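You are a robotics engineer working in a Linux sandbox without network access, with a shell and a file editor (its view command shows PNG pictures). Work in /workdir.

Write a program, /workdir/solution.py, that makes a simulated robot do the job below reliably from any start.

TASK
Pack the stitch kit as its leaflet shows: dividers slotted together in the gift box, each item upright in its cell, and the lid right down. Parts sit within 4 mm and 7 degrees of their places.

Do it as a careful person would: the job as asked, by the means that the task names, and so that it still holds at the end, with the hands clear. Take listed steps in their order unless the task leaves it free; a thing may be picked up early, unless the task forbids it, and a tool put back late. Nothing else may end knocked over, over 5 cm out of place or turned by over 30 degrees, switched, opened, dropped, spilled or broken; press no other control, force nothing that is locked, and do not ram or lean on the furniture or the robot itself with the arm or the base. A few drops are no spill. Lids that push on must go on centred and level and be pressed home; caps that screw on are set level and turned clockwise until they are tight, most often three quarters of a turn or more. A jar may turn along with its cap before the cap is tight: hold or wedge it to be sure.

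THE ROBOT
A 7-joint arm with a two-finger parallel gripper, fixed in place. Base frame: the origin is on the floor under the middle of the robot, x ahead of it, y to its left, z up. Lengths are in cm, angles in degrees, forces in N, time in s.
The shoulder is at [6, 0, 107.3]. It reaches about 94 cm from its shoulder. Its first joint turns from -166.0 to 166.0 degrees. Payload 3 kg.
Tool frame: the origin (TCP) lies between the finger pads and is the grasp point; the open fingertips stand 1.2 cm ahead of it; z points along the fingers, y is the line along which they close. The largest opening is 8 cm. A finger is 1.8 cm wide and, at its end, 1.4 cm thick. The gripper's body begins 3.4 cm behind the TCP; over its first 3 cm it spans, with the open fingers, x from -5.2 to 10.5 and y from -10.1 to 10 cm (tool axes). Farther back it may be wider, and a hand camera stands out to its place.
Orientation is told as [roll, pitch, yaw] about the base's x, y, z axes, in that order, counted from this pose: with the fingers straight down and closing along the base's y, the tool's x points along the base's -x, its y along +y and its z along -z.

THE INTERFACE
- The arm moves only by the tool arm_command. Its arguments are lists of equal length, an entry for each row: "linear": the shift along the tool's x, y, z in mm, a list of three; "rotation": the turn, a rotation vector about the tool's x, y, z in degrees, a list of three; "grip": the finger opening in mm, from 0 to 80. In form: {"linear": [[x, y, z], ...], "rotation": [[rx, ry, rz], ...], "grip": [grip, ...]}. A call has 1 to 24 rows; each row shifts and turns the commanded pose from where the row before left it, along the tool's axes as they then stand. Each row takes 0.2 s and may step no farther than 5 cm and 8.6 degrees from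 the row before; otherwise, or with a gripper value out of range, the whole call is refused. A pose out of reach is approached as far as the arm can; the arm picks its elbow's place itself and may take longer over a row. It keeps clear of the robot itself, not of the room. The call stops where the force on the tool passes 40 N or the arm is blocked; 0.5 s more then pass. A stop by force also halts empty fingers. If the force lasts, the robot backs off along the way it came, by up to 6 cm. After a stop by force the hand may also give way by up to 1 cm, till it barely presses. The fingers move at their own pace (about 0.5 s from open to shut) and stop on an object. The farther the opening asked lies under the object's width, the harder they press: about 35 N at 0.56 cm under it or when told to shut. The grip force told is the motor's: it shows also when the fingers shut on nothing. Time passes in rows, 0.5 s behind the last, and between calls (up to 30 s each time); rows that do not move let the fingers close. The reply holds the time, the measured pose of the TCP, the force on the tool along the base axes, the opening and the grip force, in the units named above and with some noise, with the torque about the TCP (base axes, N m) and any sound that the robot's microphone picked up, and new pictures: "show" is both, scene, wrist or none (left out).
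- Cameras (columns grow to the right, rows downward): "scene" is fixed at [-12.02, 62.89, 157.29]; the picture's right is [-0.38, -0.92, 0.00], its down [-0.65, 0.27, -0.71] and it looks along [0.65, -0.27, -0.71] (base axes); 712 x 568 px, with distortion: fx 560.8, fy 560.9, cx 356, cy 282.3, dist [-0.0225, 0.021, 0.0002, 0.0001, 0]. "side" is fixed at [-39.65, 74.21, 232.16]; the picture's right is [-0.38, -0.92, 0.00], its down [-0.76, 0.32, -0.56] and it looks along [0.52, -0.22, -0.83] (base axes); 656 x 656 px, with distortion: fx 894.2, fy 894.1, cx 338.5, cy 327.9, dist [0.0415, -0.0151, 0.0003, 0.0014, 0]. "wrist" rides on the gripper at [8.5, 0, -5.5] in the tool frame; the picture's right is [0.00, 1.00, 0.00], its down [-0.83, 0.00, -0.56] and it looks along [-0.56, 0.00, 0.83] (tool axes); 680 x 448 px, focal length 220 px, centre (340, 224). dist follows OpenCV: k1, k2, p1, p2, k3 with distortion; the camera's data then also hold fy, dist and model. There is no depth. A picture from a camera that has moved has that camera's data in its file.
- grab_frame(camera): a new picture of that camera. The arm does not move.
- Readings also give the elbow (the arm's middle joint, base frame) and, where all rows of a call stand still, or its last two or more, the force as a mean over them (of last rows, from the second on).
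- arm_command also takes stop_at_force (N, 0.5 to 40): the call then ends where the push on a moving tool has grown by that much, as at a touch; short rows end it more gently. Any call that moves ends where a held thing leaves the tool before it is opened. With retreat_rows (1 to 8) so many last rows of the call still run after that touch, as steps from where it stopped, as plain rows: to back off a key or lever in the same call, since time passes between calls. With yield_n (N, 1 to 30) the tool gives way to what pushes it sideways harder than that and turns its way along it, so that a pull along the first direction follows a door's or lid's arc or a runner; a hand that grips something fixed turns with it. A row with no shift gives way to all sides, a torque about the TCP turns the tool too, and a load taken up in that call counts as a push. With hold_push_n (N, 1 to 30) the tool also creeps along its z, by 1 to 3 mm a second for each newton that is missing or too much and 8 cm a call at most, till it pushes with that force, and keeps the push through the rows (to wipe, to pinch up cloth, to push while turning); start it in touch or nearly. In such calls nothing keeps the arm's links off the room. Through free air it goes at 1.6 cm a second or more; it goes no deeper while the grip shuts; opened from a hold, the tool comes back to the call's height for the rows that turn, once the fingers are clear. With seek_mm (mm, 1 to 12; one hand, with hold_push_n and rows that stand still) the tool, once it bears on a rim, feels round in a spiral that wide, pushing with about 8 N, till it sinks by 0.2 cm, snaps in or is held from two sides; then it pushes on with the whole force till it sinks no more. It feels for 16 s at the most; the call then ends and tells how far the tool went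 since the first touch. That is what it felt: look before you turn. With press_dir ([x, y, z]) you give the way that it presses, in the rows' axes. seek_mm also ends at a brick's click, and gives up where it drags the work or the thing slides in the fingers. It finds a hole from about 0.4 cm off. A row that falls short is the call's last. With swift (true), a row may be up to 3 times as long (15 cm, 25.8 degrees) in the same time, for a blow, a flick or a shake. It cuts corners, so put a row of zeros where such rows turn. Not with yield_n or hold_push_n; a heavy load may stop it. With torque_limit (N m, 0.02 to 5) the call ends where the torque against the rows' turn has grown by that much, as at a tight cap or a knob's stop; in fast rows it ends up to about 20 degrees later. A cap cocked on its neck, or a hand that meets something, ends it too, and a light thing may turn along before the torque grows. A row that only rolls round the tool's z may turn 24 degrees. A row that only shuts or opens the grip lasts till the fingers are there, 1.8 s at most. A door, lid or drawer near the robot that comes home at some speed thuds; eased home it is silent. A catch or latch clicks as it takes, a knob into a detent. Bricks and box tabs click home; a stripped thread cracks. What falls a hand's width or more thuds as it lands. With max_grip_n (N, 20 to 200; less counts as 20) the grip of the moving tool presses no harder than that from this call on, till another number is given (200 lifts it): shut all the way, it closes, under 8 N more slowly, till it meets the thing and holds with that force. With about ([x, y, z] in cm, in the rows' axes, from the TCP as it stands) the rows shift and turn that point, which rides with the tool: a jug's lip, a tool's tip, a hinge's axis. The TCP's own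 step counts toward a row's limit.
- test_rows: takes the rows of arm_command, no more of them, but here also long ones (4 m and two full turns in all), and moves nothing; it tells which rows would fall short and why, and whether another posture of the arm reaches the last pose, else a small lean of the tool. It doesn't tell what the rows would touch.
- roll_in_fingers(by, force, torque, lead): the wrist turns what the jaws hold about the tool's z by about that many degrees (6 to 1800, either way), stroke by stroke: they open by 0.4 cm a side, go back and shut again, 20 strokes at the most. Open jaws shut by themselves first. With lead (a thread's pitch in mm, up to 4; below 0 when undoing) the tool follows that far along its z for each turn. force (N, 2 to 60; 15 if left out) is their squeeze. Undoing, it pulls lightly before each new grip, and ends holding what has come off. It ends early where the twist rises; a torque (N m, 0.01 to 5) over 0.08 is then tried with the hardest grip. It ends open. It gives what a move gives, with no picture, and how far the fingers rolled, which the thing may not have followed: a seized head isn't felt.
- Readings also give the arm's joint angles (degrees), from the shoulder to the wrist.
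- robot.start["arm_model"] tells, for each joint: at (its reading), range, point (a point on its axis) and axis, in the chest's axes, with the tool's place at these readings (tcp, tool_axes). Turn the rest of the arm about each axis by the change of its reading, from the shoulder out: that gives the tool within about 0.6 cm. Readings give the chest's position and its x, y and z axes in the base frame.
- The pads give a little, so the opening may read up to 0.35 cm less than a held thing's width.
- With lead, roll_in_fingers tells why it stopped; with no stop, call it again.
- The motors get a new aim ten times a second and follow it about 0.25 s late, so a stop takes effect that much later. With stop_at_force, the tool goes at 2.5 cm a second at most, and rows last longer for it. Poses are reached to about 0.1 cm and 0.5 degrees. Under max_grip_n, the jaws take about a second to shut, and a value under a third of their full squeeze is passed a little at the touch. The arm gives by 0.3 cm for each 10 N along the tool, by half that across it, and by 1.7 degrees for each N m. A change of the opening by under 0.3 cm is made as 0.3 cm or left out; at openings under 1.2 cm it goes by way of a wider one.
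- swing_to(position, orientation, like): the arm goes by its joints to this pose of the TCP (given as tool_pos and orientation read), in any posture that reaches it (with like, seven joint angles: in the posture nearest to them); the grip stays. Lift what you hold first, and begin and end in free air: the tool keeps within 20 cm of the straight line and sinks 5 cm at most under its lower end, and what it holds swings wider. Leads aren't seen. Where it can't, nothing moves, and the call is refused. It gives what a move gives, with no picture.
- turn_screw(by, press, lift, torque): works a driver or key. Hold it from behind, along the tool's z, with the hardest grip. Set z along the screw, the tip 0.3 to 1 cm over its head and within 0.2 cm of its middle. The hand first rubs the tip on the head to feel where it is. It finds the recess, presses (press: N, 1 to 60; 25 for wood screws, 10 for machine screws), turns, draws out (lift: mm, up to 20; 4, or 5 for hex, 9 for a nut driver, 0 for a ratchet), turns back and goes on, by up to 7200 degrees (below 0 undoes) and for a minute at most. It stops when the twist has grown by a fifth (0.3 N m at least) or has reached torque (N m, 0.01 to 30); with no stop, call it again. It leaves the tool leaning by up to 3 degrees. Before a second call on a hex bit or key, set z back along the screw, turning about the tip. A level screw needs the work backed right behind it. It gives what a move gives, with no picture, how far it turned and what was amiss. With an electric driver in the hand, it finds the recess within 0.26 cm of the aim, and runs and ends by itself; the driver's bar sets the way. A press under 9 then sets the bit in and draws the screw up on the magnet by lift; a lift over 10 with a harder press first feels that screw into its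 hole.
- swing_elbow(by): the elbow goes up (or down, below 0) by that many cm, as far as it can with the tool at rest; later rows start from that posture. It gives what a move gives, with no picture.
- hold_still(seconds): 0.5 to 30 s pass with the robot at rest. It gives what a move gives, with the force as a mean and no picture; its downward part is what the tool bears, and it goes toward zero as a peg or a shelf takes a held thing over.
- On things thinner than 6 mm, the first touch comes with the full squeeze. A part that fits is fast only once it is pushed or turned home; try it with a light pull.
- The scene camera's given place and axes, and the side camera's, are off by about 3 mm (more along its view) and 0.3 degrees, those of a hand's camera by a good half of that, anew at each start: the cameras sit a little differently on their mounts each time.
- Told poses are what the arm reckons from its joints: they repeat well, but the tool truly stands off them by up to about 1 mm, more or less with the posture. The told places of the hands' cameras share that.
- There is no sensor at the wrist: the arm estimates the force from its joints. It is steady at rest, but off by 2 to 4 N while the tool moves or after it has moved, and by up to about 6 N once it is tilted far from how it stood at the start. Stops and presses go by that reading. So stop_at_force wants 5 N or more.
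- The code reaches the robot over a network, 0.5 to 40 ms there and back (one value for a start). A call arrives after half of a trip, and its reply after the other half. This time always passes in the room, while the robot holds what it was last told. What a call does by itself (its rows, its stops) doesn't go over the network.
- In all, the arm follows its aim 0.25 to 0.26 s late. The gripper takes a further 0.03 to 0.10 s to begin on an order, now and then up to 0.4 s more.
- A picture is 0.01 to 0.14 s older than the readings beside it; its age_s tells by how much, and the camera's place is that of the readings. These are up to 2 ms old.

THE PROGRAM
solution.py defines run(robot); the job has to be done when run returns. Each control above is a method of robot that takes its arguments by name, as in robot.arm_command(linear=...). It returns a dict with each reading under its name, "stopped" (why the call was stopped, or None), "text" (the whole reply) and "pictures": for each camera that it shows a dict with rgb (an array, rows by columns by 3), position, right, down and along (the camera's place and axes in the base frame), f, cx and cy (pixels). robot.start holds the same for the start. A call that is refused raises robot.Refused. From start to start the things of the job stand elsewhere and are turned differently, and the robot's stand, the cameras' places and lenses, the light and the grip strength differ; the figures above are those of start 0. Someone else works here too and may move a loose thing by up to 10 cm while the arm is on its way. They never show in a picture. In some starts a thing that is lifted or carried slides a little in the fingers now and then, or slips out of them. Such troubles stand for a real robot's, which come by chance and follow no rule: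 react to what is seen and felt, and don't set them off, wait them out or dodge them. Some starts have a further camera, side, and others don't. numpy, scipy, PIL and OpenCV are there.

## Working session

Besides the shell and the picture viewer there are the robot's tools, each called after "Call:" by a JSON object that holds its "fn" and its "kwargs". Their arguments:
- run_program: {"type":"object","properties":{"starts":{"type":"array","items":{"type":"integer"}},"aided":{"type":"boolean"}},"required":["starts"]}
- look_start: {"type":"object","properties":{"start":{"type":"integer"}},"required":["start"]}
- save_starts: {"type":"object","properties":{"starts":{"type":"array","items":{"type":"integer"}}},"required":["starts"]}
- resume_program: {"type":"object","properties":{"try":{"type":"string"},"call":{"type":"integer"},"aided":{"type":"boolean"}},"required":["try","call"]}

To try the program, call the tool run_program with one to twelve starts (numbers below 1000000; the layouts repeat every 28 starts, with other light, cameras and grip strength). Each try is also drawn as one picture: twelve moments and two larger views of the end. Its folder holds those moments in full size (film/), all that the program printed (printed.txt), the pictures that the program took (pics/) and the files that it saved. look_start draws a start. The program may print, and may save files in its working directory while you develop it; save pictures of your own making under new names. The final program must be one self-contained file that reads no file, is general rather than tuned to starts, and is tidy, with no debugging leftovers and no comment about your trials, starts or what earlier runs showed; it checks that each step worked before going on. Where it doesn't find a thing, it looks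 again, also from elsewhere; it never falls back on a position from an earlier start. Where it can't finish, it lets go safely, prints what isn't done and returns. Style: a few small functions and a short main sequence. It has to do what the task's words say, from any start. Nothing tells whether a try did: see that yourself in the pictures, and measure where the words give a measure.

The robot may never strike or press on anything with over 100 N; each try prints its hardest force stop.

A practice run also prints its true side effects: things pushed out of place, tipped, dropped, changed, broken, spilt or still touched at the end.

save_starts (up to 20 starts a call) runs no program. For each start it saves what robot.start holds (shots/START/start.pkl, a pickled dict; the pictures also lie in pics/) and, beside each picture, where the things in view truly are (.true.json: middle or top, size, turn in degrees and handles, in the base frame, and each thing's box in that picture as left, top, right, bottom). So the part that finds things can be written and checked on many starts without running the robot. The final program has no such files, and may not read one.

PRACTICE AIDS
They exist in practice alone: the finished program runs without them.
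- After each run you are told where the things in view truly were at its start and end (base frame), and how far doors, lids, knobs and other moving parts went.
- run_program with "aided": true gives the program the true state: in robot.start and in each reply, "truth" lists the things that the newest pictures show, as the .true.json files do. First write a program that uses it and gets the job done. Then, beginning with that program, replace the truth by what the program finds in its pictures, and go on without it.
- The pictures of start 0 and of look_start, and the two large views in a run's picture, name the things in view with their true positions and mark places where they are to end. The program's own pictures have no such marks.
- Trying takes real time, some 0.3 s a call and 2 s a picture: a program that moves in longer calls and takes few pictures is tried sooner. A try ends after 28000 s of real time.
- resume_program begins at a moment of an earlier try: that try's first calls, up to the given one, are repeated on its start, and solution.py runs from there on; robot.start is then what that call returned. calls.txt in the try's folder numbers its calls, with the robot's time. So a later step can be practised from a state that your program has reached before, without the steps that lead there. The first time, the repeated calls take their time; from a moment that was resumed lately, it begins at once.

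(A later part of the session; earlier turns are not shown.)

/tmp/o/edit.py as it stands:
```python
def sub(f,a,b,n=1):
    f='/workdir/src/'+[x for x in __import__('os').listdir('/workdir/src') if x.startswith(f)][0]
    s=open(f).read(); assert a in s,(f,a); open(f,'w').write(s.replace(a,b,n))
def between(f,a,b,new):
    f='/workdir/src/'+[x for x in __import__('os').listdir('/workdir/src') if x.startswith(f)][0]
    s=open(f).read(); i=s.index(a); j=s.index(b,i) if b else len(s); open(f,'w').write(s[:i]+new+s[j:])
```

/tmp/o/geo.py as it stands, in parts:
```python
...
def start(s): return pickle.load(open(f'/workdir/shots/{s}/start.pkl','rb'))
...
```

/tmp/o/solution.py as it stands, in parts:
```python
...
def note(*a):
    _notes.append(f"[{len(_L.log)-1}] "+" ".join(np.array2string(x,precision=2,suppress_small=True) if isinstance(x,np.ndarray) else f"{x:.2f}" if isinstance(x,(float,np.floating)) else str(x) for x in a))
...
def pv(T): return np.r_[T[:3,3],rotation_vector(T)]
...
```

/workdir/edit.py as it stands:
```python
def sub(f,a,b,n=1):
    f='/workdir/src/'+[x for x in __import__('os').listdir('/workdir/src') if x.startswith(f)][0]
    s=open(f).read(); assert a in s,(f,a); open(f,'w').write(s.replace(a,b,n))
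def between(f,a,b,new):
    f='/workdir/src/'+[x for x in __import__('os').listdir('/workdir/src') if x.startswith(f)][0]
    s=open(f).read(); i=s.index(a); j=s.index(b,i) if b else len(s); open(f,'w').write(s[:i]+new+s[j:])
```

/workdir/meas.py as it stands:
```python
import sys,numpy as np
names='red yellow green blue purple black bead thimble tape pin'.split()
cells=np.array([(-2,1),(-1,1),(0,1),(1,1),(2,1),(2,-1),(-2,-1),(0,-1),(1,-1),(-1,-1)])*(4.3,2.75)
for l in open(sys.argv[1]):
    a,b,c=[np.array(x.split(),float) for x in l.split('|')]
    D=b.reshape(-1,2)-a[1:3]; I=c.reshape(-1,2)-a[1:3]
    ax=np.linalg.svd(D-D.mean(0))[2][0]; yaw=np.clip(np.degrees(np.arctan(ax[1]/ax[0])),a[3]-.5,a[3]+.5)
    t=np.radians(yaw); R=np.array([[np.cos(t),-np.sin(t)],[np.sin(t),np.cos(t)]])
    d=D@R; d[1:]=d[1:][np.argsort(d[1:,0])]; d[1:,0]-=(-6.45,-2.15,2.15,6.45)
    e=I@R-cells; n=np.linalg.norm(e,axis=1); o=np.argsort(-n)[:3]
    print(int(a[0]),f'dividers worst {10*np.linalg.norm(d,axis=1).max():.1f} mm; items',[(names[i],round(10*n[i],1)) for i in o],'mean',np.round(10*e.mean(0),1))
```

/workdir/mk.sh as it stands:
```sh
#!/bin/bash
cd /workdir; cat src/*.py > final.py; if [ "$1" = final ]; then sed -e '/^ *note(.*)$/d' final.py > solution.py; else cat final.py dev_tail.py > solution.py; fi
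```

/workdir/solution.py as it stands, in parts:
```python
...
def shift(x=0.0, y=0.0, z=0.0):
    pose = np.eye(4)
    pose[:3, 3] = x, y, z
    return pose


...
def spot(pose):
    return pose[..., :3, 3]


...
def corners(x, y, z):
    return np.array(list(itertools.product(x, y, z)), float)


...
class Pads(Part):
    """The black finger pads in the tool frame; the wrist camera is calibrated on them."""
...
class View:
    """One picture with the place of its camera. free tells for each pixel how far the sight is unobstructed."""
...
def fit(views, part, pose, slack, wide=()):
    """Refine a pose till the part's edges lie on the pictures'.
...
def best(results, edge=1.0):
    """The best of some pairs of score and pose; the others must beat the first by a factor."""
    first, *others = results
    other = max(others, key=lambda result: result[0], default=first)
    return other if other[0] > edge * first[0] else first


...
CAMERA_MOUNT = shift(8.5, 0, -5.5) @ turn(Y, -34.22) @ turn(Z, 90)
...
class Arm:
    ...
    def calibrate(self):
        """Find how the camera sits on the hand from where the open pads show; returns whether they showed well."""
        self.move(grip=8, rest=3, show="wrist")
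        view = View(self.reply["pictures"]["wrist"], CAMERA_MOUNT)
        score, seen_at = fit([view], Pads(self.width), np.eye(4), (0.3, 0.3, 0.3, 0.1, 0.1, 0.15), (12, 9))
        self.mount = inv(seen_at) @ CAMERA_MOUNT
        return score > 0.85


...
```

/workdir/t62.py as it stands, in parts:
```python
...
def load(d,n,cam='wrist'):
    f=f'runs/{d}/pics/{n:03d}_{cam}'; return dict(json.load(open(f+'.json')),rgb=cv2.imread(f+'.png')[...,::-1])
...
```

View /workdir/v/a.png

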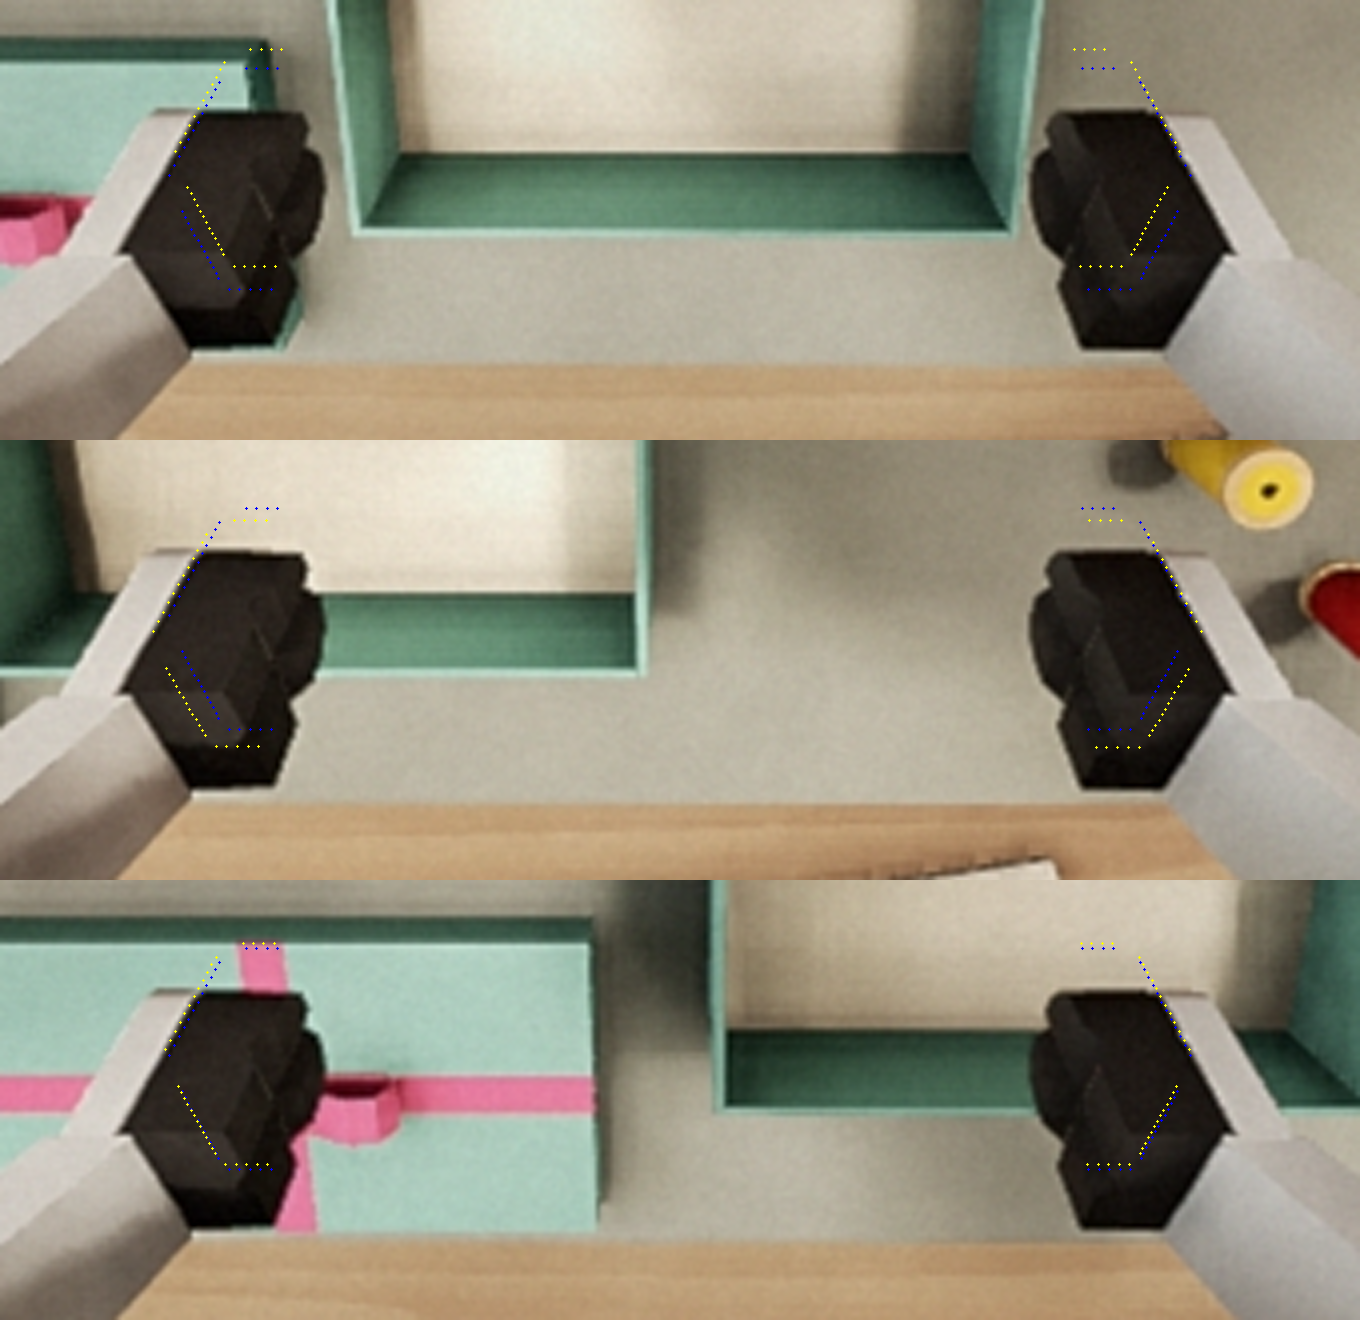

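```bash
cd /workdir && ls shots | wc -l && cat > t63.py <<'EOF'
import sys, json, glob, cv2, numpy as np, time
from solution import *
from multiprocessing import Pool
SL=(0.3,0.3,0.3,0.1,0.1,0.15)
def new(v,w=7.99):
    starts=corners(*[(0,-0.6,0.6)]*3)
    s,P=best(fit([v],Pads(w),shift(*o),SL,(12,9)) for o in starts)
    return fit([v],Pads(w),P,SL)
def job(f):
    p=dict(json.load(open(f[:-3]+'json')),rgb=cv2.imread(f)[...,::-1]); v=View(p,CAMERA_MOUNT)
    s0,P0=fit([v],Pads(7.99),np.eye(4),SL,(12,9)); t=time.time(); s,P=new(v); t=time.time()-t
    rng=np.random.default_rng(abs(hash(f))%1000); errs=[]
    for k in range(3):
        o=rng.uniform(-1.1,1.1,3)          # true offset becomes o
        d=o-spot(P); v2=View(p,shift(*d)@CAMERA_MOUNT); s2,P2=new(v2); errs.append((norm(spot(P2)-o),s2,o))
    return f,s0,spot(P0),s,spot(P),t,errs
if __name__=='__main__':
    F={}
    for d in sorted(glob.glob('runs/0[2-5]*')):
        fs=sorted(glob.glob(d+'/pics/*_wrist.png'))
        if len(fs)>20 and '003_wrist' in fs[1] or len(fs)>20 and '004_wrist' in fs[1]: F[d.split('start')[1]]=fs[1]
    R=Pool(4).map(job,list(F.values())+['runs/050_start146/pics/006_wrist.png','runs/050_start146/pics/008_wrist.png'])
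    O=np.array([r[4] for r in R]); print(len(R),'std',O.std(0).round(2),'min',O.min(0).round(2),'max',O.max(0).round(2),'time',np.mean([r[5] for r in R]).round(2))
    for f,s0,o0,s,o,t,errs in R:
        if s0<.85 or s<.85 or norm(o-o0)>.05: print(f,round(s0,2),o0.round(2),round(s,2),o.round(2))
    E=[e for r in R for e in r[6]]; print('synthetic',len(E),'bad',[(round(e[0],2),round(e[1],2),e[2].round(1)) for e in E if e[0]>.08][:20])
EOF
export OMP_NUM_THREADS=1 OPENBLAS_NUM_THREADS=1; nproc; time python3 t63.py
```

```text
28
1
126 std [0.13 0.1  0.22] min [-0.32 -0.26 -0.65] max [0.43 0.29 0.65] time 0.59
runs/050_start146/pics/003_wrist.png 0.23 [ 0.06 -0.02  0.21] 0.95 [ 0.1  -0.03 -0.65]
runs/050_start146/pics/006_wrist.png 0.35 [ 0.07 -0.02 -0.22] 0.95 [ 0.1  -0.03 -0.65]
runs/050_start146/pics/008_wrist.png 0.28 [ 0.07 -0.02  0.01] 0.95 [ 0.09 -0.02 -0.65]
synthetic 378 bad [(np.float64(0.92), np.float64(0.58), array([ 0.3, -1. , -1.1])), (np.float64(0.5), np.float64(0.68), array([-1. ,  0.3,  0.9])), (np.float64(0.48), np.float64(0.65), array([-0.6, -1.1,  0.7])), (np.float64(1.51), np.float64(0.54), array([ 0.3,  1.1, -0.9])), (np.float64(0.98), np.float64(0.62), array([ 0.4,  1.1, -0.9])), (np.float64(0.99), np.float64(0.57), array([1.1, 1.1, 0.4])), (np.float64(0.5), np.float64(0.7), array([-0.9,  1.1, -0.4])), (np.float64(0.5), np.float64(0.65), array([-0.7,  1. , -0.2])), (np.float64(1.03), np.float64(0.66), array([ 0.9, -0.9, -1.1])), (np.float64(1.99), np.float64(0.43), array([1. , 1. , 0.9])), (np.float64(1.01), np.float64(0.64), array([-0.3,  1.1,  0.4])), (np.float64(0.49), np.float64(0.51), array([-0.9,  1. , -0.9])), (np.float64(0.53), np.float64(0.64), array([-0.6, -1. ,  1. ])), (np.float64(0.49), np.float64(0.63), array([-0.8, -1.1,  0.7])), (np.float64(0.51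), np.float64(0.68), array([-0.8, -0.9,  1.1])), (np.float64(1.53), np.float64(0.6), array([ 0.6, -1. , -1.1])), (np.float64(0.54), np.float64(0.66), array([-1.1,  0.2,  1. ])), (np.float64(0.95), np.float64(0.47), array([ 1.1, -0.9,  0.9])), (np.float64(0.49), np.float64(0.67), array([-0.1,  1. ,  1. ])), (np.float64(0.53), np.float64(0.66), array([-0.2, -1.1,  1. ]))]
real	1m37.677s
user	3m1.203s
sys	0m1.061s
```

```bash
cd /workdir && cat > e4.py <<'EOF'
from edit import *
sub('50', '''        score, seen_at = fit([view], Pads(self.width), np.eye(4), (0.3, 0.3, 0.3, 0.1, 0.1, 0.15), (12, 9))
''', '''        pads, slack = Pads(self.width), (0.3, 0.3, 0.3, 0.1, 0.1, 0.15)
        rough = best(fit([view], pads, shift(*start), slack, (12, 9)) for start in corners(*[(0, -0.6, 0.6)] * 3))[1]
        score, seen_at = fit([view], pads, rough, slack)
''')
EOF
python3 e4.py && ./mk.sh final && python3 -c "import solution" && grep -c "note(\|pv(" solution.py; awk 'length>120' solution.py | wc -l; diff old/final_050.py solution.py; cp solution.py old/final_052.py; cp -r src old/src_052
python3 - <<'EOF'
import pickle,glob,numpy as np
C=np.array([pickle.load(open(f,'rb'))['chest position'] for f in glob.glob('shots/*/start.pkl')]); print(C.min(0),C.max(0))
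EOF
cat > m50.txt <<'EOF'
143 52.5 45.8 -45 | 52.6 45.8 57.0 41.2 48.0 50.3 51.0 47.4 54.1 44.3 | 48.5 53.9 51.4 50.8 54.5 47.8 57.4 44.8 60.6 41.7 56.7 37.7 44.5 50.1 50.6 43.9 53.6 40.8 47.5 46.9
144 63.0 28.1 -45 | 63.0 28.1 67.5 23.5 58.4 32.6 61.4 29.6 64.5 26.6 | 58.9 36.2 61.9 33.0 64.9 29.9 68.0 27.0 71.0 24.0 67.2 20.0 55.0 32.3 61.0 26.2 64.0 23.0 58.0 29.2
145 55.9 42.3 -45 | 55.9 42.3 51.3 46.8 60.5 37.8 54.4 43.8 57.5 40.8 | 51.8 50.4 54.8 47.2 57.8 44.3 61.0 41.3 64.0 38.2 60.0 34.2 47.9 46.5 54.0 40.4 57.0 37.3 50.8 43.4
147 63.2 42.2 -46 | 63.3 42.2 58.8 46.8 67.8 37.6 64.8 40.6 61.8 43.8 | 59.3 50.3 62.2 47.2 65.2 44.1 68.2 40.9 71.2 37.9 67.2 34.1 55.3 46.5 61.1 40.2 64.3 37.3 58.2 43.4
148 49.1 42.2 -45 | 49.1 42.2 44.5 46.7 53.7 37.7 47.6 43.6 50.6 40.7 | 45.1 50.1 48.0 47.2 51.1 44.0 54.1 41.0 57.1 38.1 53.3 34.0 41.1 46.3 47.2 40.2 50.2 37.2 44.0 43.2
149 52.3 46.3 -45 | 52.4 46.2 53.9 44.7 56.9 41.6 50.8 47.7 47.8 50.7 | 48.1 54.2 51.2 51.2 54.3 48.2 57.3 45.2 60.4 42.2 56.6 38.3 44.4 50.4 50.3 44.3 53.4 41.3 47.3 47.1
150 59.9 38.7 -45 | 59.9 38.7 55.4 43.3 61.5 37.2 58.5 40.3 64.6 34.1 | 55.8 46.8 58.8 43.7 61.9 40.6 64.9 37.5 67.9 34.6 64.1 30.6 51.9 42.9 58.0 36.6 61.0 33.6 54.9 39.8
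151 63.3 35.3 -45 | 63.3 35.3 64.8 33.8 58.7 39.9 61.8 36.8 67.8 30.8 | 59.2 43.5 62.3 40.2 65.3 37.3 68.3 34.2 71.4 31.3 67.4 27.3 55.4 39.6 61.4 33.4 64.4 30.4 58.2 36.4
152 66.8 38.5 -45 | 66.8 38.5 62.3 43.2 71.4 33.9 65.3 40.1 68.4 37.0 | 62.8 46.6 65.8 43.5 68.8 40.5 71.8 37.4 74.9 34.3 70.8 30.5 58.8 42.8 64.9 36.6 67.9 33.5 61.8 39.6
153 63.1 35.4 -45 | 63.2 35.3 64.7 33.8 67.7 30.8 61.7 36.9 58.6 39.9 | 59.1 43.4 62.1 40.4 65.2 37.3 68.1 34.3 71.1 31.2 67.1 27.2 55.2 39.6 61.1 33.3 64.2 30.3 58.0 36.4
154 63.2 35.2 -45 | 63.3 35.2 64.8 33.6 67.7 30.6 61.8 36.7 58.7 39.8 | 58.9 43.4 62.1 40.2 65.2 37.1 68.2 34.0 71.2 31.0 67.3 27.1 55.2 39.5 61.3 33.2 64.2 30.2 58.1 36.3
EOF
python3 meas.py m50.txt | sed 's/np.float64//g' | cut -c1-100
```

```text
0
0
955c955,957
<         score, seen_at = fit([view], Pads(self.width), np.eye(4), (0.3, 0.3, 0.3, 0.1, 0.1, 0.15), (12, 9))
---
>         pads, slack = Pads(self.width), (0.3, 0.3, 0.3, 0.1, 0.1, 0.15)
>         rough = best(fit([view], pads, shift(*start), slack, (12, 9)) for start in corners(*[(0, -0.6, 0.6)] * 3))[1]
>         score, seen_at = fit([view], pads, rough, slack)
[-2.0000e-02 -2.0000e-02  1.0728e+02] [3.0000e-02 2.0000e-02 1.0731e+02]
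143 dividers worst 1.0 mm; items [('blue', (1.4)), ('bead', (1.2)), ('purple', (1.2))] mean [-0.1  0
144 dividers worst 0.8 mm; items [('tape', (1.6)), ('green', (1.5)), ('black', (1.0))] mean [ 0.1 -0
145 dividers worst 0.7 mm; items [('red', (1.5)), ('black', (1.5)), ('bead', (1.5))] mean [-0.1  0.2
147 dividers worst 1.2 mm; items [('thimble', (1.5)), ('blue', (1.4)), ('red', (1.3))] mean [0.2 0.1
148 dividers worst 1.1 mm; items [('red', (2.2)), ('black', (2.1)), ('green', (1.8))] mean [ 0.6 -0.
149 dividers worst 1.7 mm; items [('pin', (2.9)), ('black', (1.5)), ('bead', (1.3))] mean [ 0.6 -0.2
150 dividers worst 1.5 mm; items [('thimble', (1.7)), ('tape', (1.1)), ('black', (1.0))] mean [ 0.4 
151 dividers worst 0.9 mm; items [('bead', (2.1)), ('red', (1.8)), ('purple', (1.6))] mean [-0.2  0.
152 dividers worst 1.0 mm; items [('purple', (1.1)), ('bead', (0.9)), ('black', (0.9))] mean [-0.   
153 dividers worst 1.4 mm; items [('black', (2.1)), ('thimble', (1.7)), ('green', (1.6))] mean [ 0.6
154 dividers worst 1.1 mm; items [('red', (2.7)), ('pin', (1.3)), ('thimble', (1.0))] mean [-0.2 -0.
```

Call:
{"fn": "run_program", "kwargs": {"starts": [146,155,156,158,159,160,161,162,163,164,165,166]}}

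```text
start 146: the program ran to its end; ended at 655 s after 269 calls; force stops 0; side effects: none; picture: runs/052_start146/film.png
truly, at the start (base frame, cm): teal gift box middle [56.2, 49.1, 77.2], turned -45.0 degrees; long divider middle [46.7, 39.6, 76.4], turned -45.0 degrees; short divider middle [62.2, 30.4, 76.4], turned 45.0 degrees; short divider middle [65.9, 26.7, 76.4], turned 45.0 degrees; short divider middle [69.6, 23.0, 76.4], turned 45.0 degrees; short divider middle [73.3, 19.4, 76.4], turned 45.0 degrees; red thread spool middle [34.2, 79.0, 76.8], turned 126.0 degrees; yellow thread spool middle [34.0, 70.3, 76.8], turned -104.0 degrees; green thread spool middle [41.2, 81.2, 76.8], turned 92.0 degrees; blue thread spool middle [43.6, 50.4, 76.8], turned -43.0 degrees; purple thread spool middle [46.3, 45.0, 76.8], turned 22.0 degrees; black thread spool middle [31.6, 57.8, 76.8], turned -169.0 degrees; pink bead pot middle [38.1, 53.2, 76.7], turned -159.0 degrees; brass thimble middle [48.9, 31.8, 76.0], turned 136.0 degrees; orange tape measure middle [29.9, 51.4, 75.7], turned 1.0 degrees; silver pin tin middle [16.9, 61.3, 75.5], turned -136.0 degrees
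truly, at the end (base frame, cm): teal gift box middle [55.9, 49.2, 77.2], turned -45.0 degrees; long divider middle [55.8, 49.2, 76.8], turned -45.0 degrees; short divider middle [51.3, 53.9, 76.8], turned 43.0 degrees; short divider middle [60.4, 44.6, 76.8], turned 45.0 degrees; short divider middle [57.4, 47.7, 76.8], turned 45.0 degrees; short divider middle [54.4, 50.7, 76.8], turned 45.0 degrees; red thread spool middle [51.7, 57.3, 77.2], turned 97.0 degrees; yellow thread spool middle [55.0, 54.3, 77.2], turned -133.0 degrees; green thread spool middle [57.8, 51.2, 77.2], turned 85.0 degrees; blue thread spool middle [60.9, 48.1, 77.2], turned -58.0 degrees; purple thread spool middle [63.9, 45.1, 77.2], turned 23.0 degrees; black thread spool middle [60.0, 41.1, 77.2], turned 175.0 degrees; pink bead pot middle [47.9, 53.4, 77.1], turned -175.0 degrees; brass thimble middle [53.9, 47.2, 76.4], turned 151.0 degrees; orange tape measure middle [57.0, 44.2, 76.1], turned -13.0 degrees; silver pin tin middle [50.9, 50.4, 76.1], turned 42.0 degrees
The kit is packed.

start 155: the program ran to its end; ended at 541 s after 231 calls; force stops 0; side effects: none; picture: runs/052_start155/film.png
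truly, at the start (base frame, cm): teal gift box middle [56.2, 27.9, 77.2], turned -45.0 degrees; long divider middle [46.7, 18.4, 76.4], turned -45.0 degrees; short divider middle [62.2, 9.2, 76.4], turned 45.0 degrees; short divider middle [65.9, 5.5, 76.4], turned 45.0 degrees; short divider middle [69.6, 1.8, 76.4], turned 45.0 degrees; short divider middle [73.3, -1.9, 76.4], turned 45.0 degrees; red thread spool middle [31.8, 53.4, 76.8], turned 32.0 degrees; yellow thread spool middle [24.8, 40.1, 76.8], turned 55.0 degrees; green thread spool middle [49.8, 53.3, 76.8], turned 33.0 degrees; blue thread spool middle [42.5, 59.6, 76.8], turned -73.0 degrees; purple thread spool middle [41.3, 53.0, 76.8], turned 141.0 degrees; black thread spool middle [22.0, 49.4, 76.8], turned -124.0 degrees; pink bead pot middle [45.5, 25.0, 76.7], turned -6.0 degrees; brass thimble middle [32.5, 44.6, 76.0], turned -62.0 degrees; orange tape measure middle [25.2, 31.2, 75.4], turned 119.0 degrees; silver pin tin middle [45.0, 49.8, 75.7], turned 151.0 degrees
truly, at the end (base frame, cm): teal gift box middle [56.1, 28.0, 77.2], turned -45.0 degrees; long divider middle [56.1, 28.0, 76.8], turned -46.0 degrees; short divider middle [51.6, 32.6, 76.8], turned 45.0 degrees; short divider middle [60.6, 23.4, 76.8], turned 45.0 degrees; short divider middle [54.6, 29.6, 76.8], turned 45.0 degrees; short divider middle [57.6, 26.4, 76.8], turned 45.0 degrees; red thread spool middle [52.0, 36.1, 77.2], turned 17.0 degrees; yellow thread spool middle [55.0, 32.9, 77.2], turned 40.0 degrees; green thread spool middle [58.0, 29.9, 77.2], turned 34.0 degrees; blue thread spool middle [61.0, 26.8, 77.2], turned -87.0 degrees; purple thread spool middle [63.9, 23.9, 77.2], turned 126.0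 degrees; black thread spool middle [60.1, 19.8, 77.2], turned -154.0 degrees; pink bead pot middle [48.0, 32.2, 77.1], turned 9.0 degrees; brass thimble middle [54.0, 25.9, 76.4], turned -77.0 degrees; orange tape measure middle [57.2, 23.0, 76.1], turned 116.0 degrees; silver pin tin middle [51.0, 29.1, 76.1], turned 151.0 degrees
The kit is packed.

start 156: the program ran to its end; ended at 431 s after 86 calls; force stops 0; side effects: none; picture: runs/052_start156/film.png
truly, at the start (base frame, cm): teal gift box middle [49.2, 42.1, 77.2], turned -45.0 degrees; long divider middle [39.6, 32.5, 76.4], turned -45.0 degrees; short divider middle [55.2, 23.3, 76.4], turned 45.0 degrees; short divider middle [58.8, 19.6, 76.4], turned 45.0 degrees; short divider middle [62.5, 16.0, 76.4], turned 45.0 degrees; short divider middle [66.2, 12.3, 76.4], turned 45.0 degrees; red thread spool middle [15.8, 50.1, 76.8], turned -98.0 degrees; yellow thread spool middle [32.8, 33.7, 76.8], turned -35.0 degrees; green thread spool middle [26.5, 55.2, 76.8], turned -22.0 degrees; blue thread spool middle [37.8, 42.5, 76.8], turned -117.0 degrees; purple thread spool middle [25.5, 42.7, 76.8], turned -147.0 degrees; black thread spool middle [19.7, 68.4, 76.8], turned -58.0 degrees; pink bead pot middle [50.6, 29.3, 76.7], turned -107.0 degrees; brass thimble middle [47.5, 32.9, 76.0], turned 52.0 degrees; orange tape measure middle [9.9, 58.1, 75.7], turned 54.0 degrees; silver pin tin middle [13.9, 63.2, 75.7], turned -108.0 degrees
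truly, at the end (base frame, cm): teal gift box middle [48.4, 41.2, 77.2], turned -45.0 degrees; long divider middle [49.2, 42.0, 75.4], turned -46.0 degrees; short divider middle [55.2, 23.3, 76.4], turned 45.0 degrees; short divider middle [58.8, 19.6, 76.4], turned 45.0 degrees; short divider middle [62.5, 16.0, 76.4], turned 45.0 degrees; short divider middle [66.2, 12.3, 76.4], turned 45.0 degrees; red thread spool middle [15.8, 50.1, 76.8], turned -98.0 degrees; yellow thread spool middle [32.8, 33.7, 76.8], turned -35.0 degrees; green thread spool middle [26.5, 55.2, 76.8], turned -22.0 degrees; blue thread spool middle [37.5, 42.2, 76.8], turned -118.0 degrees; purple thread spool middle [25.5, 42.7, 76.8], turned -147.0 degrees; black thread spool middle [19.7, 68.4, 76.8], turned -58.0 degrees; pink bead pot middle [50.3, 29.1, 76.7], turned -108.0 degrees; brass thimble middle [47.4, 32.8, 76.0], turned 53.0 degrees; orange tape measure middle [9.9, 58.1, 75.7], turned 54.0 degrees; silver pin tin middle [13.9, 63.2, 75.7], turned -108.0 degrees
Not finished: the long divider does not go in. Not packed: lid, long divider, short divider, short divider, short divider, short divider, purple spool, blue spool, green spool, yellow spool, red spool, pin tin, tape measure, thimble, bead pot, black spool, white tin.

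start 158: the program ran to its end; ended at 616 s after 262 calls; force stops 0; side effects: none; picture: runs/052_start158/film.png
truly, at the start (base frame, cm): teal gift box middle [52.7, 31.5, 77.2], turned -45.0 degrees; long divider middle [43.1, 21.9, 76.4], turned -45.0 degrees; short divider middle [58.7, 12.7, 76.4], turned 45.0 degrees; short divider middle [62.4, 9.1, 76.4], turned 45.0 degrees; short divider middle [66.0, 5.4, 76.4], turned 45.0 degrees; short divider middle [69.7, 1.7, 76.4], turned 45.0 degrees; red thread spool middle [45.1, 65.9, 75.4], turned -39.0 degrees; yellow thread spool middle [25.4, 58.9, 76.8], turned 157.0 degrees; green thread spool middle [21.6, 43.6, 76.8], turned -80.0 degrees; blue thread spool middle [19.9, 53.4, 76.8], turned 27.0 degrees; purple thread spool middle [40.5, 55.4, 76.8], turned -180.0 degrees; black thread spool middle [41.2, 46.9, 76.8], turned 3.0 degrees; pink bead pot middle [35.9, 24.0, 76.7], turned 51.0 degrees; brass thimble middle [37.3, 63.2, 76.0], turned -147.0 degrees; orange tape measure middle [36.2, 43.3, 75.7], turned 53.0 degrees; silver pin tin middle [30.5, 36.9, 75.7], turned 149.0 degrees
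truly, at the end (base frame, cm): teal gift box middle [52.6, 31.7, 77.2], turned -45.0 degrees; long divider middle [52.6, 31.7, 76.8], turned -45.0 degrees; short divider middle [51.1, 33.2, 76.8], turned 45.0 degrees; short divider middle [57.2, 27.1, 76.8], turned 45.0 degrees; short divider middle [54.2, 30.2, 76.8], turned 45.0 degrees; short divider middle [48.0, 36.2, 76.8], turned 46.0 degrees; red thread spool middle [48.6, 39.6, 77.2], turned -129.0 degrees; yellow thread spool middle [51.5, 36.6, 77.2], turned 127.0 degrees; green thread spool middle [54.5, 33.5, 77.2], turned -110.0 degrees; blue thread spool middle [57.6, 30.5, 77.2], turned -3.0 degrees; purple thread spool middle [60.5, 27.5, 77.2], turned 166.0 degrees; black thread spool middle [56.7, 23.6, 77.2], turned -20.0 degrees; pink bead pot middle [44.7, 35.7, 77.1], turned 51.0 degrees; brass thimble middle [50.7, 29.6, 76.4], turned -162.0 degrees; orange tape measure middle [53.7, 26.7, 76.1], turned 38.0 degrees; silver pin tin middle [47.7, 32.8, 76.1], turned 134.0 degrees
The kit is packed.

start 159: the program ran to its end; ended at 581 s after 241 calls; force stops 0; side effects: none; picture: runs/052_start159/film.png
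truly, at the start (base frame, cm): teal gift box middle [49.2, 35.0, 77.2], turned -45.0 degrees; long divider middle [39.6, 25.4, 76.4], turned -45.0 degrees; short divider middle [55.2, 16.3, 76.4], turned 45.0 degrees; short divider middle [58.8, 12.6, 76.4], turned 45.0 degrees; short divider middle [62.5, 8.9, 76.4], turned 45.0 degrees; short divider middle [66.2, 5.2, 76.4], turned 45.0 degrees; red thread spool middle [36.4, 56.5, 76.8], turned 180.0 degrees; yellow thread spool middle [25.0, 35.8, 76.8], turned 134.0 degrees; green thread spool middle [13.6, 55.0, 76.8], turned -45.0 degrees; blue thread spool middle [31.7, 39.7, 76.8], turned 164.0 degrees; purple thread spool middle [38.6, 50.8, 76.8], turned 164.0 degrees; black thread spool middle [26.7, 44.7, 76.8], turned 42.0 degrees; pink bead pot middle [41.4, 29.7, 76.7], turned -137.0 degrees; brass thimble middle [29.5, 57.9, 76.0], turned 56.0 degrees; orange tape measure middle [39.3, 64.6, 75.7], turned 134.0 degrees; silver pin tin middle [12.6, 46.1, 75.7], turned 135.0 degrees
truly, at the end (base frame, cm): teal gift box middle [49.1, 35.2, 77.2], turned -45.0 degrees; long divider middle [49.2, 35.1, 76.8], turned -45.0 degrees; short divider middle [44.6, 39.7, 76.8], turned 45.0 degrees; short divider middle [53.7, 30.6, 76.8], turned 45.0 degrees; short divider middle [47.7, 36.7, 76.8], turned 45.0 degrees; short divider middle [50.8, 33.6, 76.8], turned 45.0 degrees; red thread spool middle [44.9, 43.2, 77.2], turned 165.0 degrees; yellow thread spool middle [48.1, 40.1, 77.2], turned 119.0 degrees; green thread spool middle [51.1, 37.0, 77.2], turned -75.0 degrees; blue thread spool middle [54.1, 34.1, 77.2], turned 149.0 degrees; purple thread spool middle [57.2, 30.9, 77.2], turned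 149.0 degrees; black thread spool middle [53.2, 27.0, 77.2], turned 27.0 degrees; pink bead pot middle [41.0, 39.5, 77.1], turned -137.0 degrees; brass thimble middle [47.2, 33.2, 76.4], turned 27.0 degrees; orange tape measure middle [50.2, 30.1, 76.1], turned 119.0 degrees; silver pin tin middle [44.2, 36.2, 76.1], turned 104.0 degrees
The kit is packed.

start 160: the program ran to its end; ended at 559 s after 234 calls; force stops 0; side effects: none; picture: runs/052_start160/film.png
truly, at the start (base frame, cm): teal gift box middle [56.2, 35.0, 77.2], turned -45.0 degrees; long divider middle [46.7, 25.5, 76.4], turned -45.0 degrees; short divider middle [62.2, 16.3, 76.4], turned 45.0 degrees; short divider middle [65.9, 12.6, 76.4], turned 45.0 degrees; short divider middle [69.6, 8.9, 76.4], turned 45.0 degrees; short divider middle [73.3, 5.2, 76.4], turned 45.0 degrees; red thread spool middle [29.8, 63.9, 76.8], turned -131.0 degrees; yellow thread spool middle [41.3, 47.5, 76.8], turned 12.0 degrees; green thread spool middle [40.4, 61.2, 76.8], turned -109.0 degrees; blue thread spool middle [40.1, 26.0, 76.8], turned -122.0 degrees; purple thread spool middle [34.5, 34.8, 76.8], turned 63.0 degrees; black thread spool middle [26.1, 57.2, 76.8], turned -80.0 degrees; pink bead pot middle [43.9, 66.8, 76.7], turned -44.0 degrees; brass thimble middle [49.6, 29.8, 76.0], turned 60.0 degrees; orange tape measure middle [21.8, 46.7, 75.7], turned 88.0 degrees; silver pin tin middle [46.9, 59.8, 75.7], turned 52.0 degrees
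truly, at the end (base frame, cm): teal gift box middle [56.1, 35.0, 77.2], turned -45.0 degrees; long divider middle [56.1, 35.1, 76.8], turned -45.0 degrees; short divider middle [54.6, 36.6, 76.8], turned 45.0 degrees; short divider middle [60.6, 30.6, 76.8], turned 44.0 degrees; short divider middle [57.5, 33.6, 76.8], turned 45.0 degrees; short divider middle [51.6, 39.7, 76.8], turned 45.0 degrees; red thread spool middle [51.9, 43.2, 77.2], turned -162.0 degrees; yellow thread spool middle [55.0, 40.0, 77.2], turned -3.0 degrees; green thread spool middle [58.0, 37.0, 77.2], turned -124.0 degrees; blue thread spool middle [61.1, 33.9, 77.2], turned -106.0 degrees; purple thread spool middle [64.1, 30.9, 77.2], turned 62.0 degrees; black thread spool middle [60.2, 27.0, 77.2], turned -110.0 degrees; pink bead pot middle [48.1, 39.2, 77.1], turned -59.0 degrees; brass thimble middle [54.2, 33.1, 76.4], turned 75.0 degrees; orange tape measure middle [57.1, 30.0, 76.1], turned 57.0 degrees; silver pin tin middle [51.0, 36.1, 76.1], turned 36.0 degrees
The kit is packed.

start 161: the program ran to its end; ended at 671 s after 264 calls; force stops 0; side effects: none; picture: runs/052_start161/film.png
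truly, at the start (base frame, cm): teal gift box middle [52.7, 38.5, 77.2], turned -45.0 degrees; long divider middle [43.1, 29.0, 76.4], turned -45.0 degrees; short divider middle [58.7, 19.8, 76.4], turned 45.0 degrees; short divider middle [62.4, 16.1, 76.4], turned 45.0 degrees; short divider middle [66.0, 12.4, 76.4], turned 45.0 degrees; short divider middle [69.7, 8.8, 76.4], turned 45.0 degrees; red thread spool middle [36.9, 28.3, 76.8], turned 40.0 degrees; yellow thread spool middle [24.4, 44.6, 76.8], turned 12.0 degrees; green thread spool middle [19.0, 59.0, 76.8], turned 120.0 degrees; blue thread spool middle [28.2, 64.5, 76.8], turned 153.0 degrees; purple thread spool middle [35.8, 54.2, 76.8], turned -70.0 degrees; black thread spool middle [43.6, 66.7, 76.8], turned 179.0 degrees; pink bead pot middle [37.8, 68.4, 76.7], turned 150.0 degrees; brass thimble middle [30.2, 53.5, 76.0], turned -110.0 degrees; orange tape measure middle [14.9, 54.7, 75.7], turned 112.0 degrees; silver pin tin middle [25.3, 69.2, 75.4], turned 35.0 degrees
truly, at the end (base frame, cm): teal gift box middle [52.3, 39.5, 77.2], turned -45.0 degrees; long divider middle [52.3, 39.5, 76.8], turned -45.0 degrees; short divider middle [47.8, 44.1, 76.8], turned 45.0 degrees; short divider middle [56.9, 34.9, 76.8], turned 44.0 degrees; short divider middle [50.8, 41.0, 76.8], turned 45.0 degrees; short divider middle [53.8, 38.0, 76.8], turned 44.0 degrees; red thread spool middle [48.2, 47.5, 77.2], turned 40.0 degrees; yellow thread spool middle [51.3, 44.4, 77.2], turned -18.0 degrees; green thread spool middle [54.2, 41.4, 77.2], turned 104.0 degrees; blue thread spool middle [57.3, 38.3, 77.2], turned 124.0 degrees; purple thread spool middle [60.2, 35.4, 77.2], turned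 -81.0 degrees; black thread spool middle [56.3, 31.3, 77.2], turned 164.0 degrees; pink bead pot middle [44.2, 43.7, 77.1], turned 135.0 degrees; brass thimble middle [50.3, 37.5, 76.4], turned -123.0 degrees; orange tape measure middle [53.4, 34.4, 76.1], turned 82.0 degrees; silver pin tin middle [47.4, 40.6, 76.1], turned -71.0 degrees
The kit is packed.

start 162: the program ran to its end; ended at 639 s after 250 calls; force stops 0; side effects: none; picture: runs/052_start162/film.png
truly, at the start (base frame, cm): teal gift box middle [56.2, 42.1, 77.2], turned -45.0 degrees; long divider middle [46.7, 32.5, 76.4], turned -45.0 degrees; short divider middle [62.2, 23.3, 76.4], turned 45.0 degrees; short divider middle [65.9, 19.7, 76.4], turned 45.0 degrees; short divider middle [69.6, 16.0, 76.4], turned 45.0 degrees; short divider middle [73.3, 12.3, 76.4], turned 45.0 degrees; red thread spool middle [49.8, 24.6, 76.8], turned -118.0 degrees; yellow thread spool middle [32.2, 66.0, 76.8], turned -130.0 degrees; green thread spool middle [35.3, 56.4, 76.8], turned 69.0 degrees; blue thread spool middle [29.4, 58.3, 76.8], turned -40.0 degrees; purple thread spool middle [33.4, 41.5, 76.8], turned 23.0 degrees; black thread spool middle [38.5, 60.2, 76.8], turned 44.0 degrees; pink bead pot middle [40.0, 67.5, 76.7], turned -77.0 degrees; brass thimble middle [55.2, 18.2, 76.0], turned -23.0 degrees; orange tape measure middle [37.7, 50.0, 75.7], turned 72.0 degrees; silver pin tin middle [27.6, 46.5, 75.7], turned 52.0 degrees
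truly, at the end (base frame, cm): teal gift box middle [56.4, 42.1, 77.2], turned -45.0 degrees; long divider middle [56.5, 42.1, 76.8], turned -45.0 degrees; short divider middle [51.9, 46.7, 76.8], turned 45.0 degrees; short divider middle [61.1, 37.6, 76.8], turned 45.0 degrees; short divider middle [55.0, 43.6, 76.8], turned 46.0 degrees; short divider middle [58.0, 40.6, 76.8], turned 44.0 degrees; red thread spool middle [52.4, 50.1, 77.2], turned -102.0 degrees; yellow thread spool middle [55.4, 47.1, 77.2], turned -160.0 degrees; green thread spool middle [58.5, 44.0, 77.2], turned 54.0 degrees; blue thread spool middle [61.5, 41.0, 77.2], turned -70.0 degrees; purple thread spool middle [64.6, 37.9, 77.2], turned 26.0 degrees; black thread spool middle [60.6, 34.1, 77.2], turned 29.0 degrees; pink bead pot middle [48.4, 46.3, 77.1], turned -92.0 degrees; brass thimble middle [54.5, 40.2, 76.4], turned 6.0 degrees; orange tape measure middle [57.5, 37.1, 76.1], turned 57.0 degrees; silver pin tin middle [51.5, 43.3, 76.1], turned 36.0 degrees
The kit is packed.

start 163: the program ran to its end; ended at 567 s after 243 calls; force stops 0; side effects: none; picture: runs/052_start163/film.png
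truly, at the start (base frame, cm): teal gift box middle [59.8, 38.5, 77.2], turned -45.0 degrees; long divider middle [50.2, 29.0, 76.4], turned -45.0 degrees; short divider middle [65.8, 19.8, 76.4], turned 45.0 degrees; short divider middle [69.4, 16.1, 76.4], turned 45.0 degrees; short divider middle [73.1, 12.4, 76.4], turned 45.0 degrees; short divider middle [76.8, 8.8, 76.4], turned 45.0 degrees; red thread spool middle [42.0, 62.9, 76.8], turned -17.0 degrees; yellow thread spool middle [46.2, 40.2, 76.8], turned -133.0 degrees; green thread spool middle [52.9, 67.0, 76.8], turned 55.0 degrees; blue thread spool middle [48.7, 24.3, 76.8], turned -159.0 degrees; purple thread spool middle [41.2, 33.1, 76.8], turned 116.0 degrees; black thread spool middle [31.1, 56.6, 76.8], turned 124.0 degrees; pink bead pot middle [75.4, 40.0, 76.7], turned -118.0 degrees; brass thimble middle [45.0, 50.5, 76.0], turned 43.0 degrees; orange tape measure middle [38.9, 68.7, 75.7], turned -21.0 degrees; silver pin tin middle [54.0, 31.0, 75.7], turned -125.0 degrees
truly, at the end (base frame, cm): teal gift box middle [59.6, 39.0, 77.2], turned -45.0 degrees; long divider middle [59.6, 39.0, 76.8], turned -45.0 degrees; short divider middle [64.2, 34.5, 76.8], turned 45.0 degrees; short divider middle [55.1, 43.5, 76.8], turned 46.0 degrees; short divider middle [58.1, 40.6, 76.8], turned 45.0 degrees; short divider middle [61.1, 37.5, 76.8], turned 45.0 degrees; red thread spool middle [55.4, 47.0, 77.2], turned -33.0 degrees; yellow thread spool middle [58.5, 44.0, 77.2], turned -132.0 degrees; green thread spool middle [61.5, 40.9, 77.2], turned 40.0 degrees; blue thread spool middle [64.5, 37.9, 77.2], turned -144.0 degrees; purple thread spool middle [67.7, 34.8, 77.2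], turned 117.0 degrees; black thread spool middle [63.7, 31.0, 77.2], turned 109.0 degrees; pink bead pot middle [51.6, 43.1, 77.1], turned -102.0 degrees; brass thimble middle [57.6, 37.1, 76.4], turned 29.0 degrees; orange tape measure middle [60.7, 34.0, 76.1], turned -35.0 degrees; silver pin tin middle [54.5, 40.0, 76.1], turned -109.0 degrees
The kit is packed.

start 164: the program ran to its end; ended at 554 s after 231 calls; force stops 0; side effects: none; picture: runs/052_start164/film.png
truly, at the start (base frame, cm): teal gift box middle [56.2, 27.9, 77.2], turned -45.0 degrees; long divider middle [46.7, 18.4, 76.4], turned -45.0 degrees; short divider middle [62.2, 9.2, 76.4], turned 45.0 degrees; short divider middle [65.9, 5.5, 76.4], turned 45.0 degrees; short divider middle [69.6, 1.8, 76.4], turned 45.0 degrees; short divider middle [73.3, -1.9, 76.4], turned 45.0 degrees; red thread spool middle [36.4, 36.4, 76.8], turned 131.0 degrees; yellow thread spool middle [28.6, 40.3, 76.8], turned 29.0 degrees; green thread spool middle [34.7, 55.4, 76.8], turned 62.0 degrees; blue thread spool middle [40.6, 45.2, 76.8], turned 109.0 degrees; purple thread spool middle [31.7, 28.7, 76.8], turned 167.0 degrees; black thread spool middle [38.1, 58.6, 76.8], turned -132.0 degrees; pink bead pot middle [44.1, 57.3, 76.7], turned -1.0 degrees; brass thimble middle [20.2, 38.6, 76.0], turned 144.0 degrees; orange tape measure middle [26.1, 48.3, 75.7], turned -72.0 degrees; silver pin tin middle [33.4, 43.6, 75.7], turned -62.0 degrees
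truly, at the end (base frame, cm): teal gift box middle [56.2, 28.0, 77.2], turned -45.0 degrees; long divider middle [56.2, 28.0, 76.8], turned -46.0 degrees; short divider middle [54.7, 29.6, 76.8], turned 45.0 degrees; short divider middle [60.7, 23.4, 76.8], turned 44.0 degrees; short divider middle [57.7, 26.4, 76.8], turned 44.0 degrees; short divider middle [51.7, 32.6, 76.8], turned 45.0 degrees; red thread spool middle [52.1, 36.0, 77.2], turned 131.0 degrees; yellow thread spool middle [55.1, 33.0, 77.2], turned 14.0 degrees; green thread spool middle [58.1, 29.9, 77.2], turned 47.0 degrees; blue thread spool middle [61.2, 26.8, 77.2], turned 95.0 degrees; purple thread spool middle [64.2, 23.8, 77.2], turned 167.0 degrees; black thread spool middle [60.3, 19.9, 77.2], turned -147.0 degrees; pink bead pot middle [48.3, 32.3, 77.1], turned -17.0 degrees; brass thimble middle [54.2, 26.0, 76.4], turned 115.0 degrees; orange tape measure middle [57.3, 23.1, 76.1], turned -102.0 degrees; silver pin tin middle [51.2, 29.0, 76.1], turned -77.0 degrees
The kit is packed.

start 165: the program ran to its end; ended at 568 s after 241 calls; force stops 0; side effects: none; picture: runs/052_start165/film.png
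truly, at the start (base frame, cm): teal gift box middle [56.2, 27.9, 77.2], turned -45.0 degrees; long divider middle [46.7, 18.4, 76.4], turned -45.0 degrees; short divider middle [62.2, 9.2, 76.4], turned 45.0 degrees; short divider middle [65.9, 5.5, 76.4], turned 45.0 degrees; short divider middle [69.6, 1.8, 76.4], turned 45.0 degrees; short divider middle [73.3, -1.8, 76.4], turned 45.0 degrees; red thread spool middle [46.5, 47.3, 76.8], turned 73.0 degrees; yellow thread spool middle [26.0, 58.7, 75.4], turned 49.0 degrees; green thread spool middle [33.0, 31.7, 76.8], turned -27.0 degrees; blue thread spool middle [41.3, 31.1, 76.8], turned 83.0 degrees; purple thread spool middle [47.2, 55.4, 76.8], turned 76.0 degrees; black thread spool middle [35.9, 24.4, 76.8], turned -74.0 degrees; pink bead pot middle [21.1, 48.1, 76.7], turned -22.0 degrees; brass thimble middle [33.3, 57.3, 76.0], turned 37.0 degrees; orange tape measure middle [37.5, 51.3, 75.7], turned 134.0 degrees; silver pin tin middle [27.0, 34.1, 75.7], turned -37.0 degrees
truly, at the end (base frame, cm): teal gift box middle [56.2, 27.8, 77.2], turned -45.0 degrees; long divider middle [56.2, 27.8, 76.8], turned -45.0 degrees; short divider middle [60.7, 23.3, 76.8], turned 44.0 degrees; short divider middle [51.7, 32.4, 76.8], turned 45.0 degrees; short divider middle [54.7, 29.3, 76.8], turned 44.0 degrees; short divider middle [57.7, 26.3, 76.8], turned 44.0 degrees; red thread spool middle [52.2, 35.9, 77.2], turned 73.0 degrees; yellow thread spool middle [55.0, 32.8, 77.2], turned -8.0 degrees; green thread spool middle [58.1, 29.9, 77.2], turned -27.0 degrees; blue thread spool middle [61.2, 26.7, 77.2], turned 83.0 degrees; purple thread spool middle [64.2, 23.7, 77.2], turned 61.0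 degrees; black thread spool middle [60.2, 19.7, 77.2], turned -75.0 degrees; pink bead pot middle [48.2, 32.0, 77.1], turned -52.0 degrees; brass thimble middle [54.2, 25.9, 76.4], turned 22.0 degrees; orange tape measure middle [57.2, 22.8, 76.1], turned 119.0 degrees; silver pin tin middle [51.2, 28.9, 76.1], turned -53.0 degrees
The kit is packed.

start 166: the program ran to its end; ended at 733 s after 298 calls; force stops 0; side effects: none; picture: runs/052_start166/film.png
truly, at the start (base frame, cm): teal gift box middle [63.3, 35.0, 77.2], turned -45.0 degrees; long divider middle [53.7, 25.4, 76.4], turned -45.0 degrees; short divider middle [69.3, 16.2, 76.4], turned 45.0 degrees; short divider middle [73.0, 12.6, 76.4], turned 45.0 degrees; short divider middle [76.7, 8.9, 76.4], turned 45.0 degrees; short divider middle [80.3, 5.2, 76.4], turned 45.0 degrees; red thread spool middle [50.9, 58.0, 76.8], turned -102.0 degrees; yellow thread spool middle [57.4, 59.0, 76.8], turned -14.0 degrees; green thread spool middle [39.5, 33.2, 76.8], turned -43.0 degrees; blue thread spool middle [29.1, 61.6, 75.4], turned 39.0 degrees; purple thread spool middle [56.8, 52.5, 76.8], turned -120.0 degrees; black thread spool middle [52.8, 32.8, 76.8], turned 96.0 degrees; pink bead pot middle [35.9, 68.9, 75.5], turned 47.0 degrees; brass thimble middle [27.6, 51.8, 76.0], turned 83.0 degrees; orange tape measure middle [35.4, 45.4, 75.7], turned -114.0 degrees; silver pin tin middle [47.7, 62.3, 75.7], turned -63.0 degrees
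truly, at the end (base frame, cm): teal gift box middle [63.1, 35.2, 77.2], turned -46.0 degrees; long divider middle [63.1, 35.2, 76.8], turned -46.0 degrees; short divider middle [64.6, 33.7, 76.8], turned 44.0 degrees; short divider middle [67.6, 30.6, 76.8], turned 45.0 degrees; short divider middle [61.6, 36.8, 76.8], turned 45.0 degrees; short divider middle [58.6, 39.8, 76.8], turned 45.0 degrees; red thread spool middle [59.1, 43.3, 77.2], turned -102.0 degrees; yellow thread spool middle [62.1, 40.2, 77.2], turned -13.0 degrees; green thread spool middle [65.1, 37.1, 77.2], turned -44.0 degrees; blue thread spool middle [68.1, 34.0, 77.2], turned 121.0 degrees; purple thread spool middle [71.1, 31.0, 77.2], turned -121.0 degrees; black thread spool middle [67.1, 27.1, 77.2], turned 110.0 degrees; pink bead pot middle [55.1, 39.5, 77.1], turned -125.0 degrees; brass thimble middle [61.1, 33.3, 76.4], turned 53.0 degrees; orange tape measure middle [64.1, 30.1, 76.1], turned -129.0 degrees; silver pin tin middle [58.0, 36.3, 76.1], turned -72.0 degrees
The kit is packed.
```

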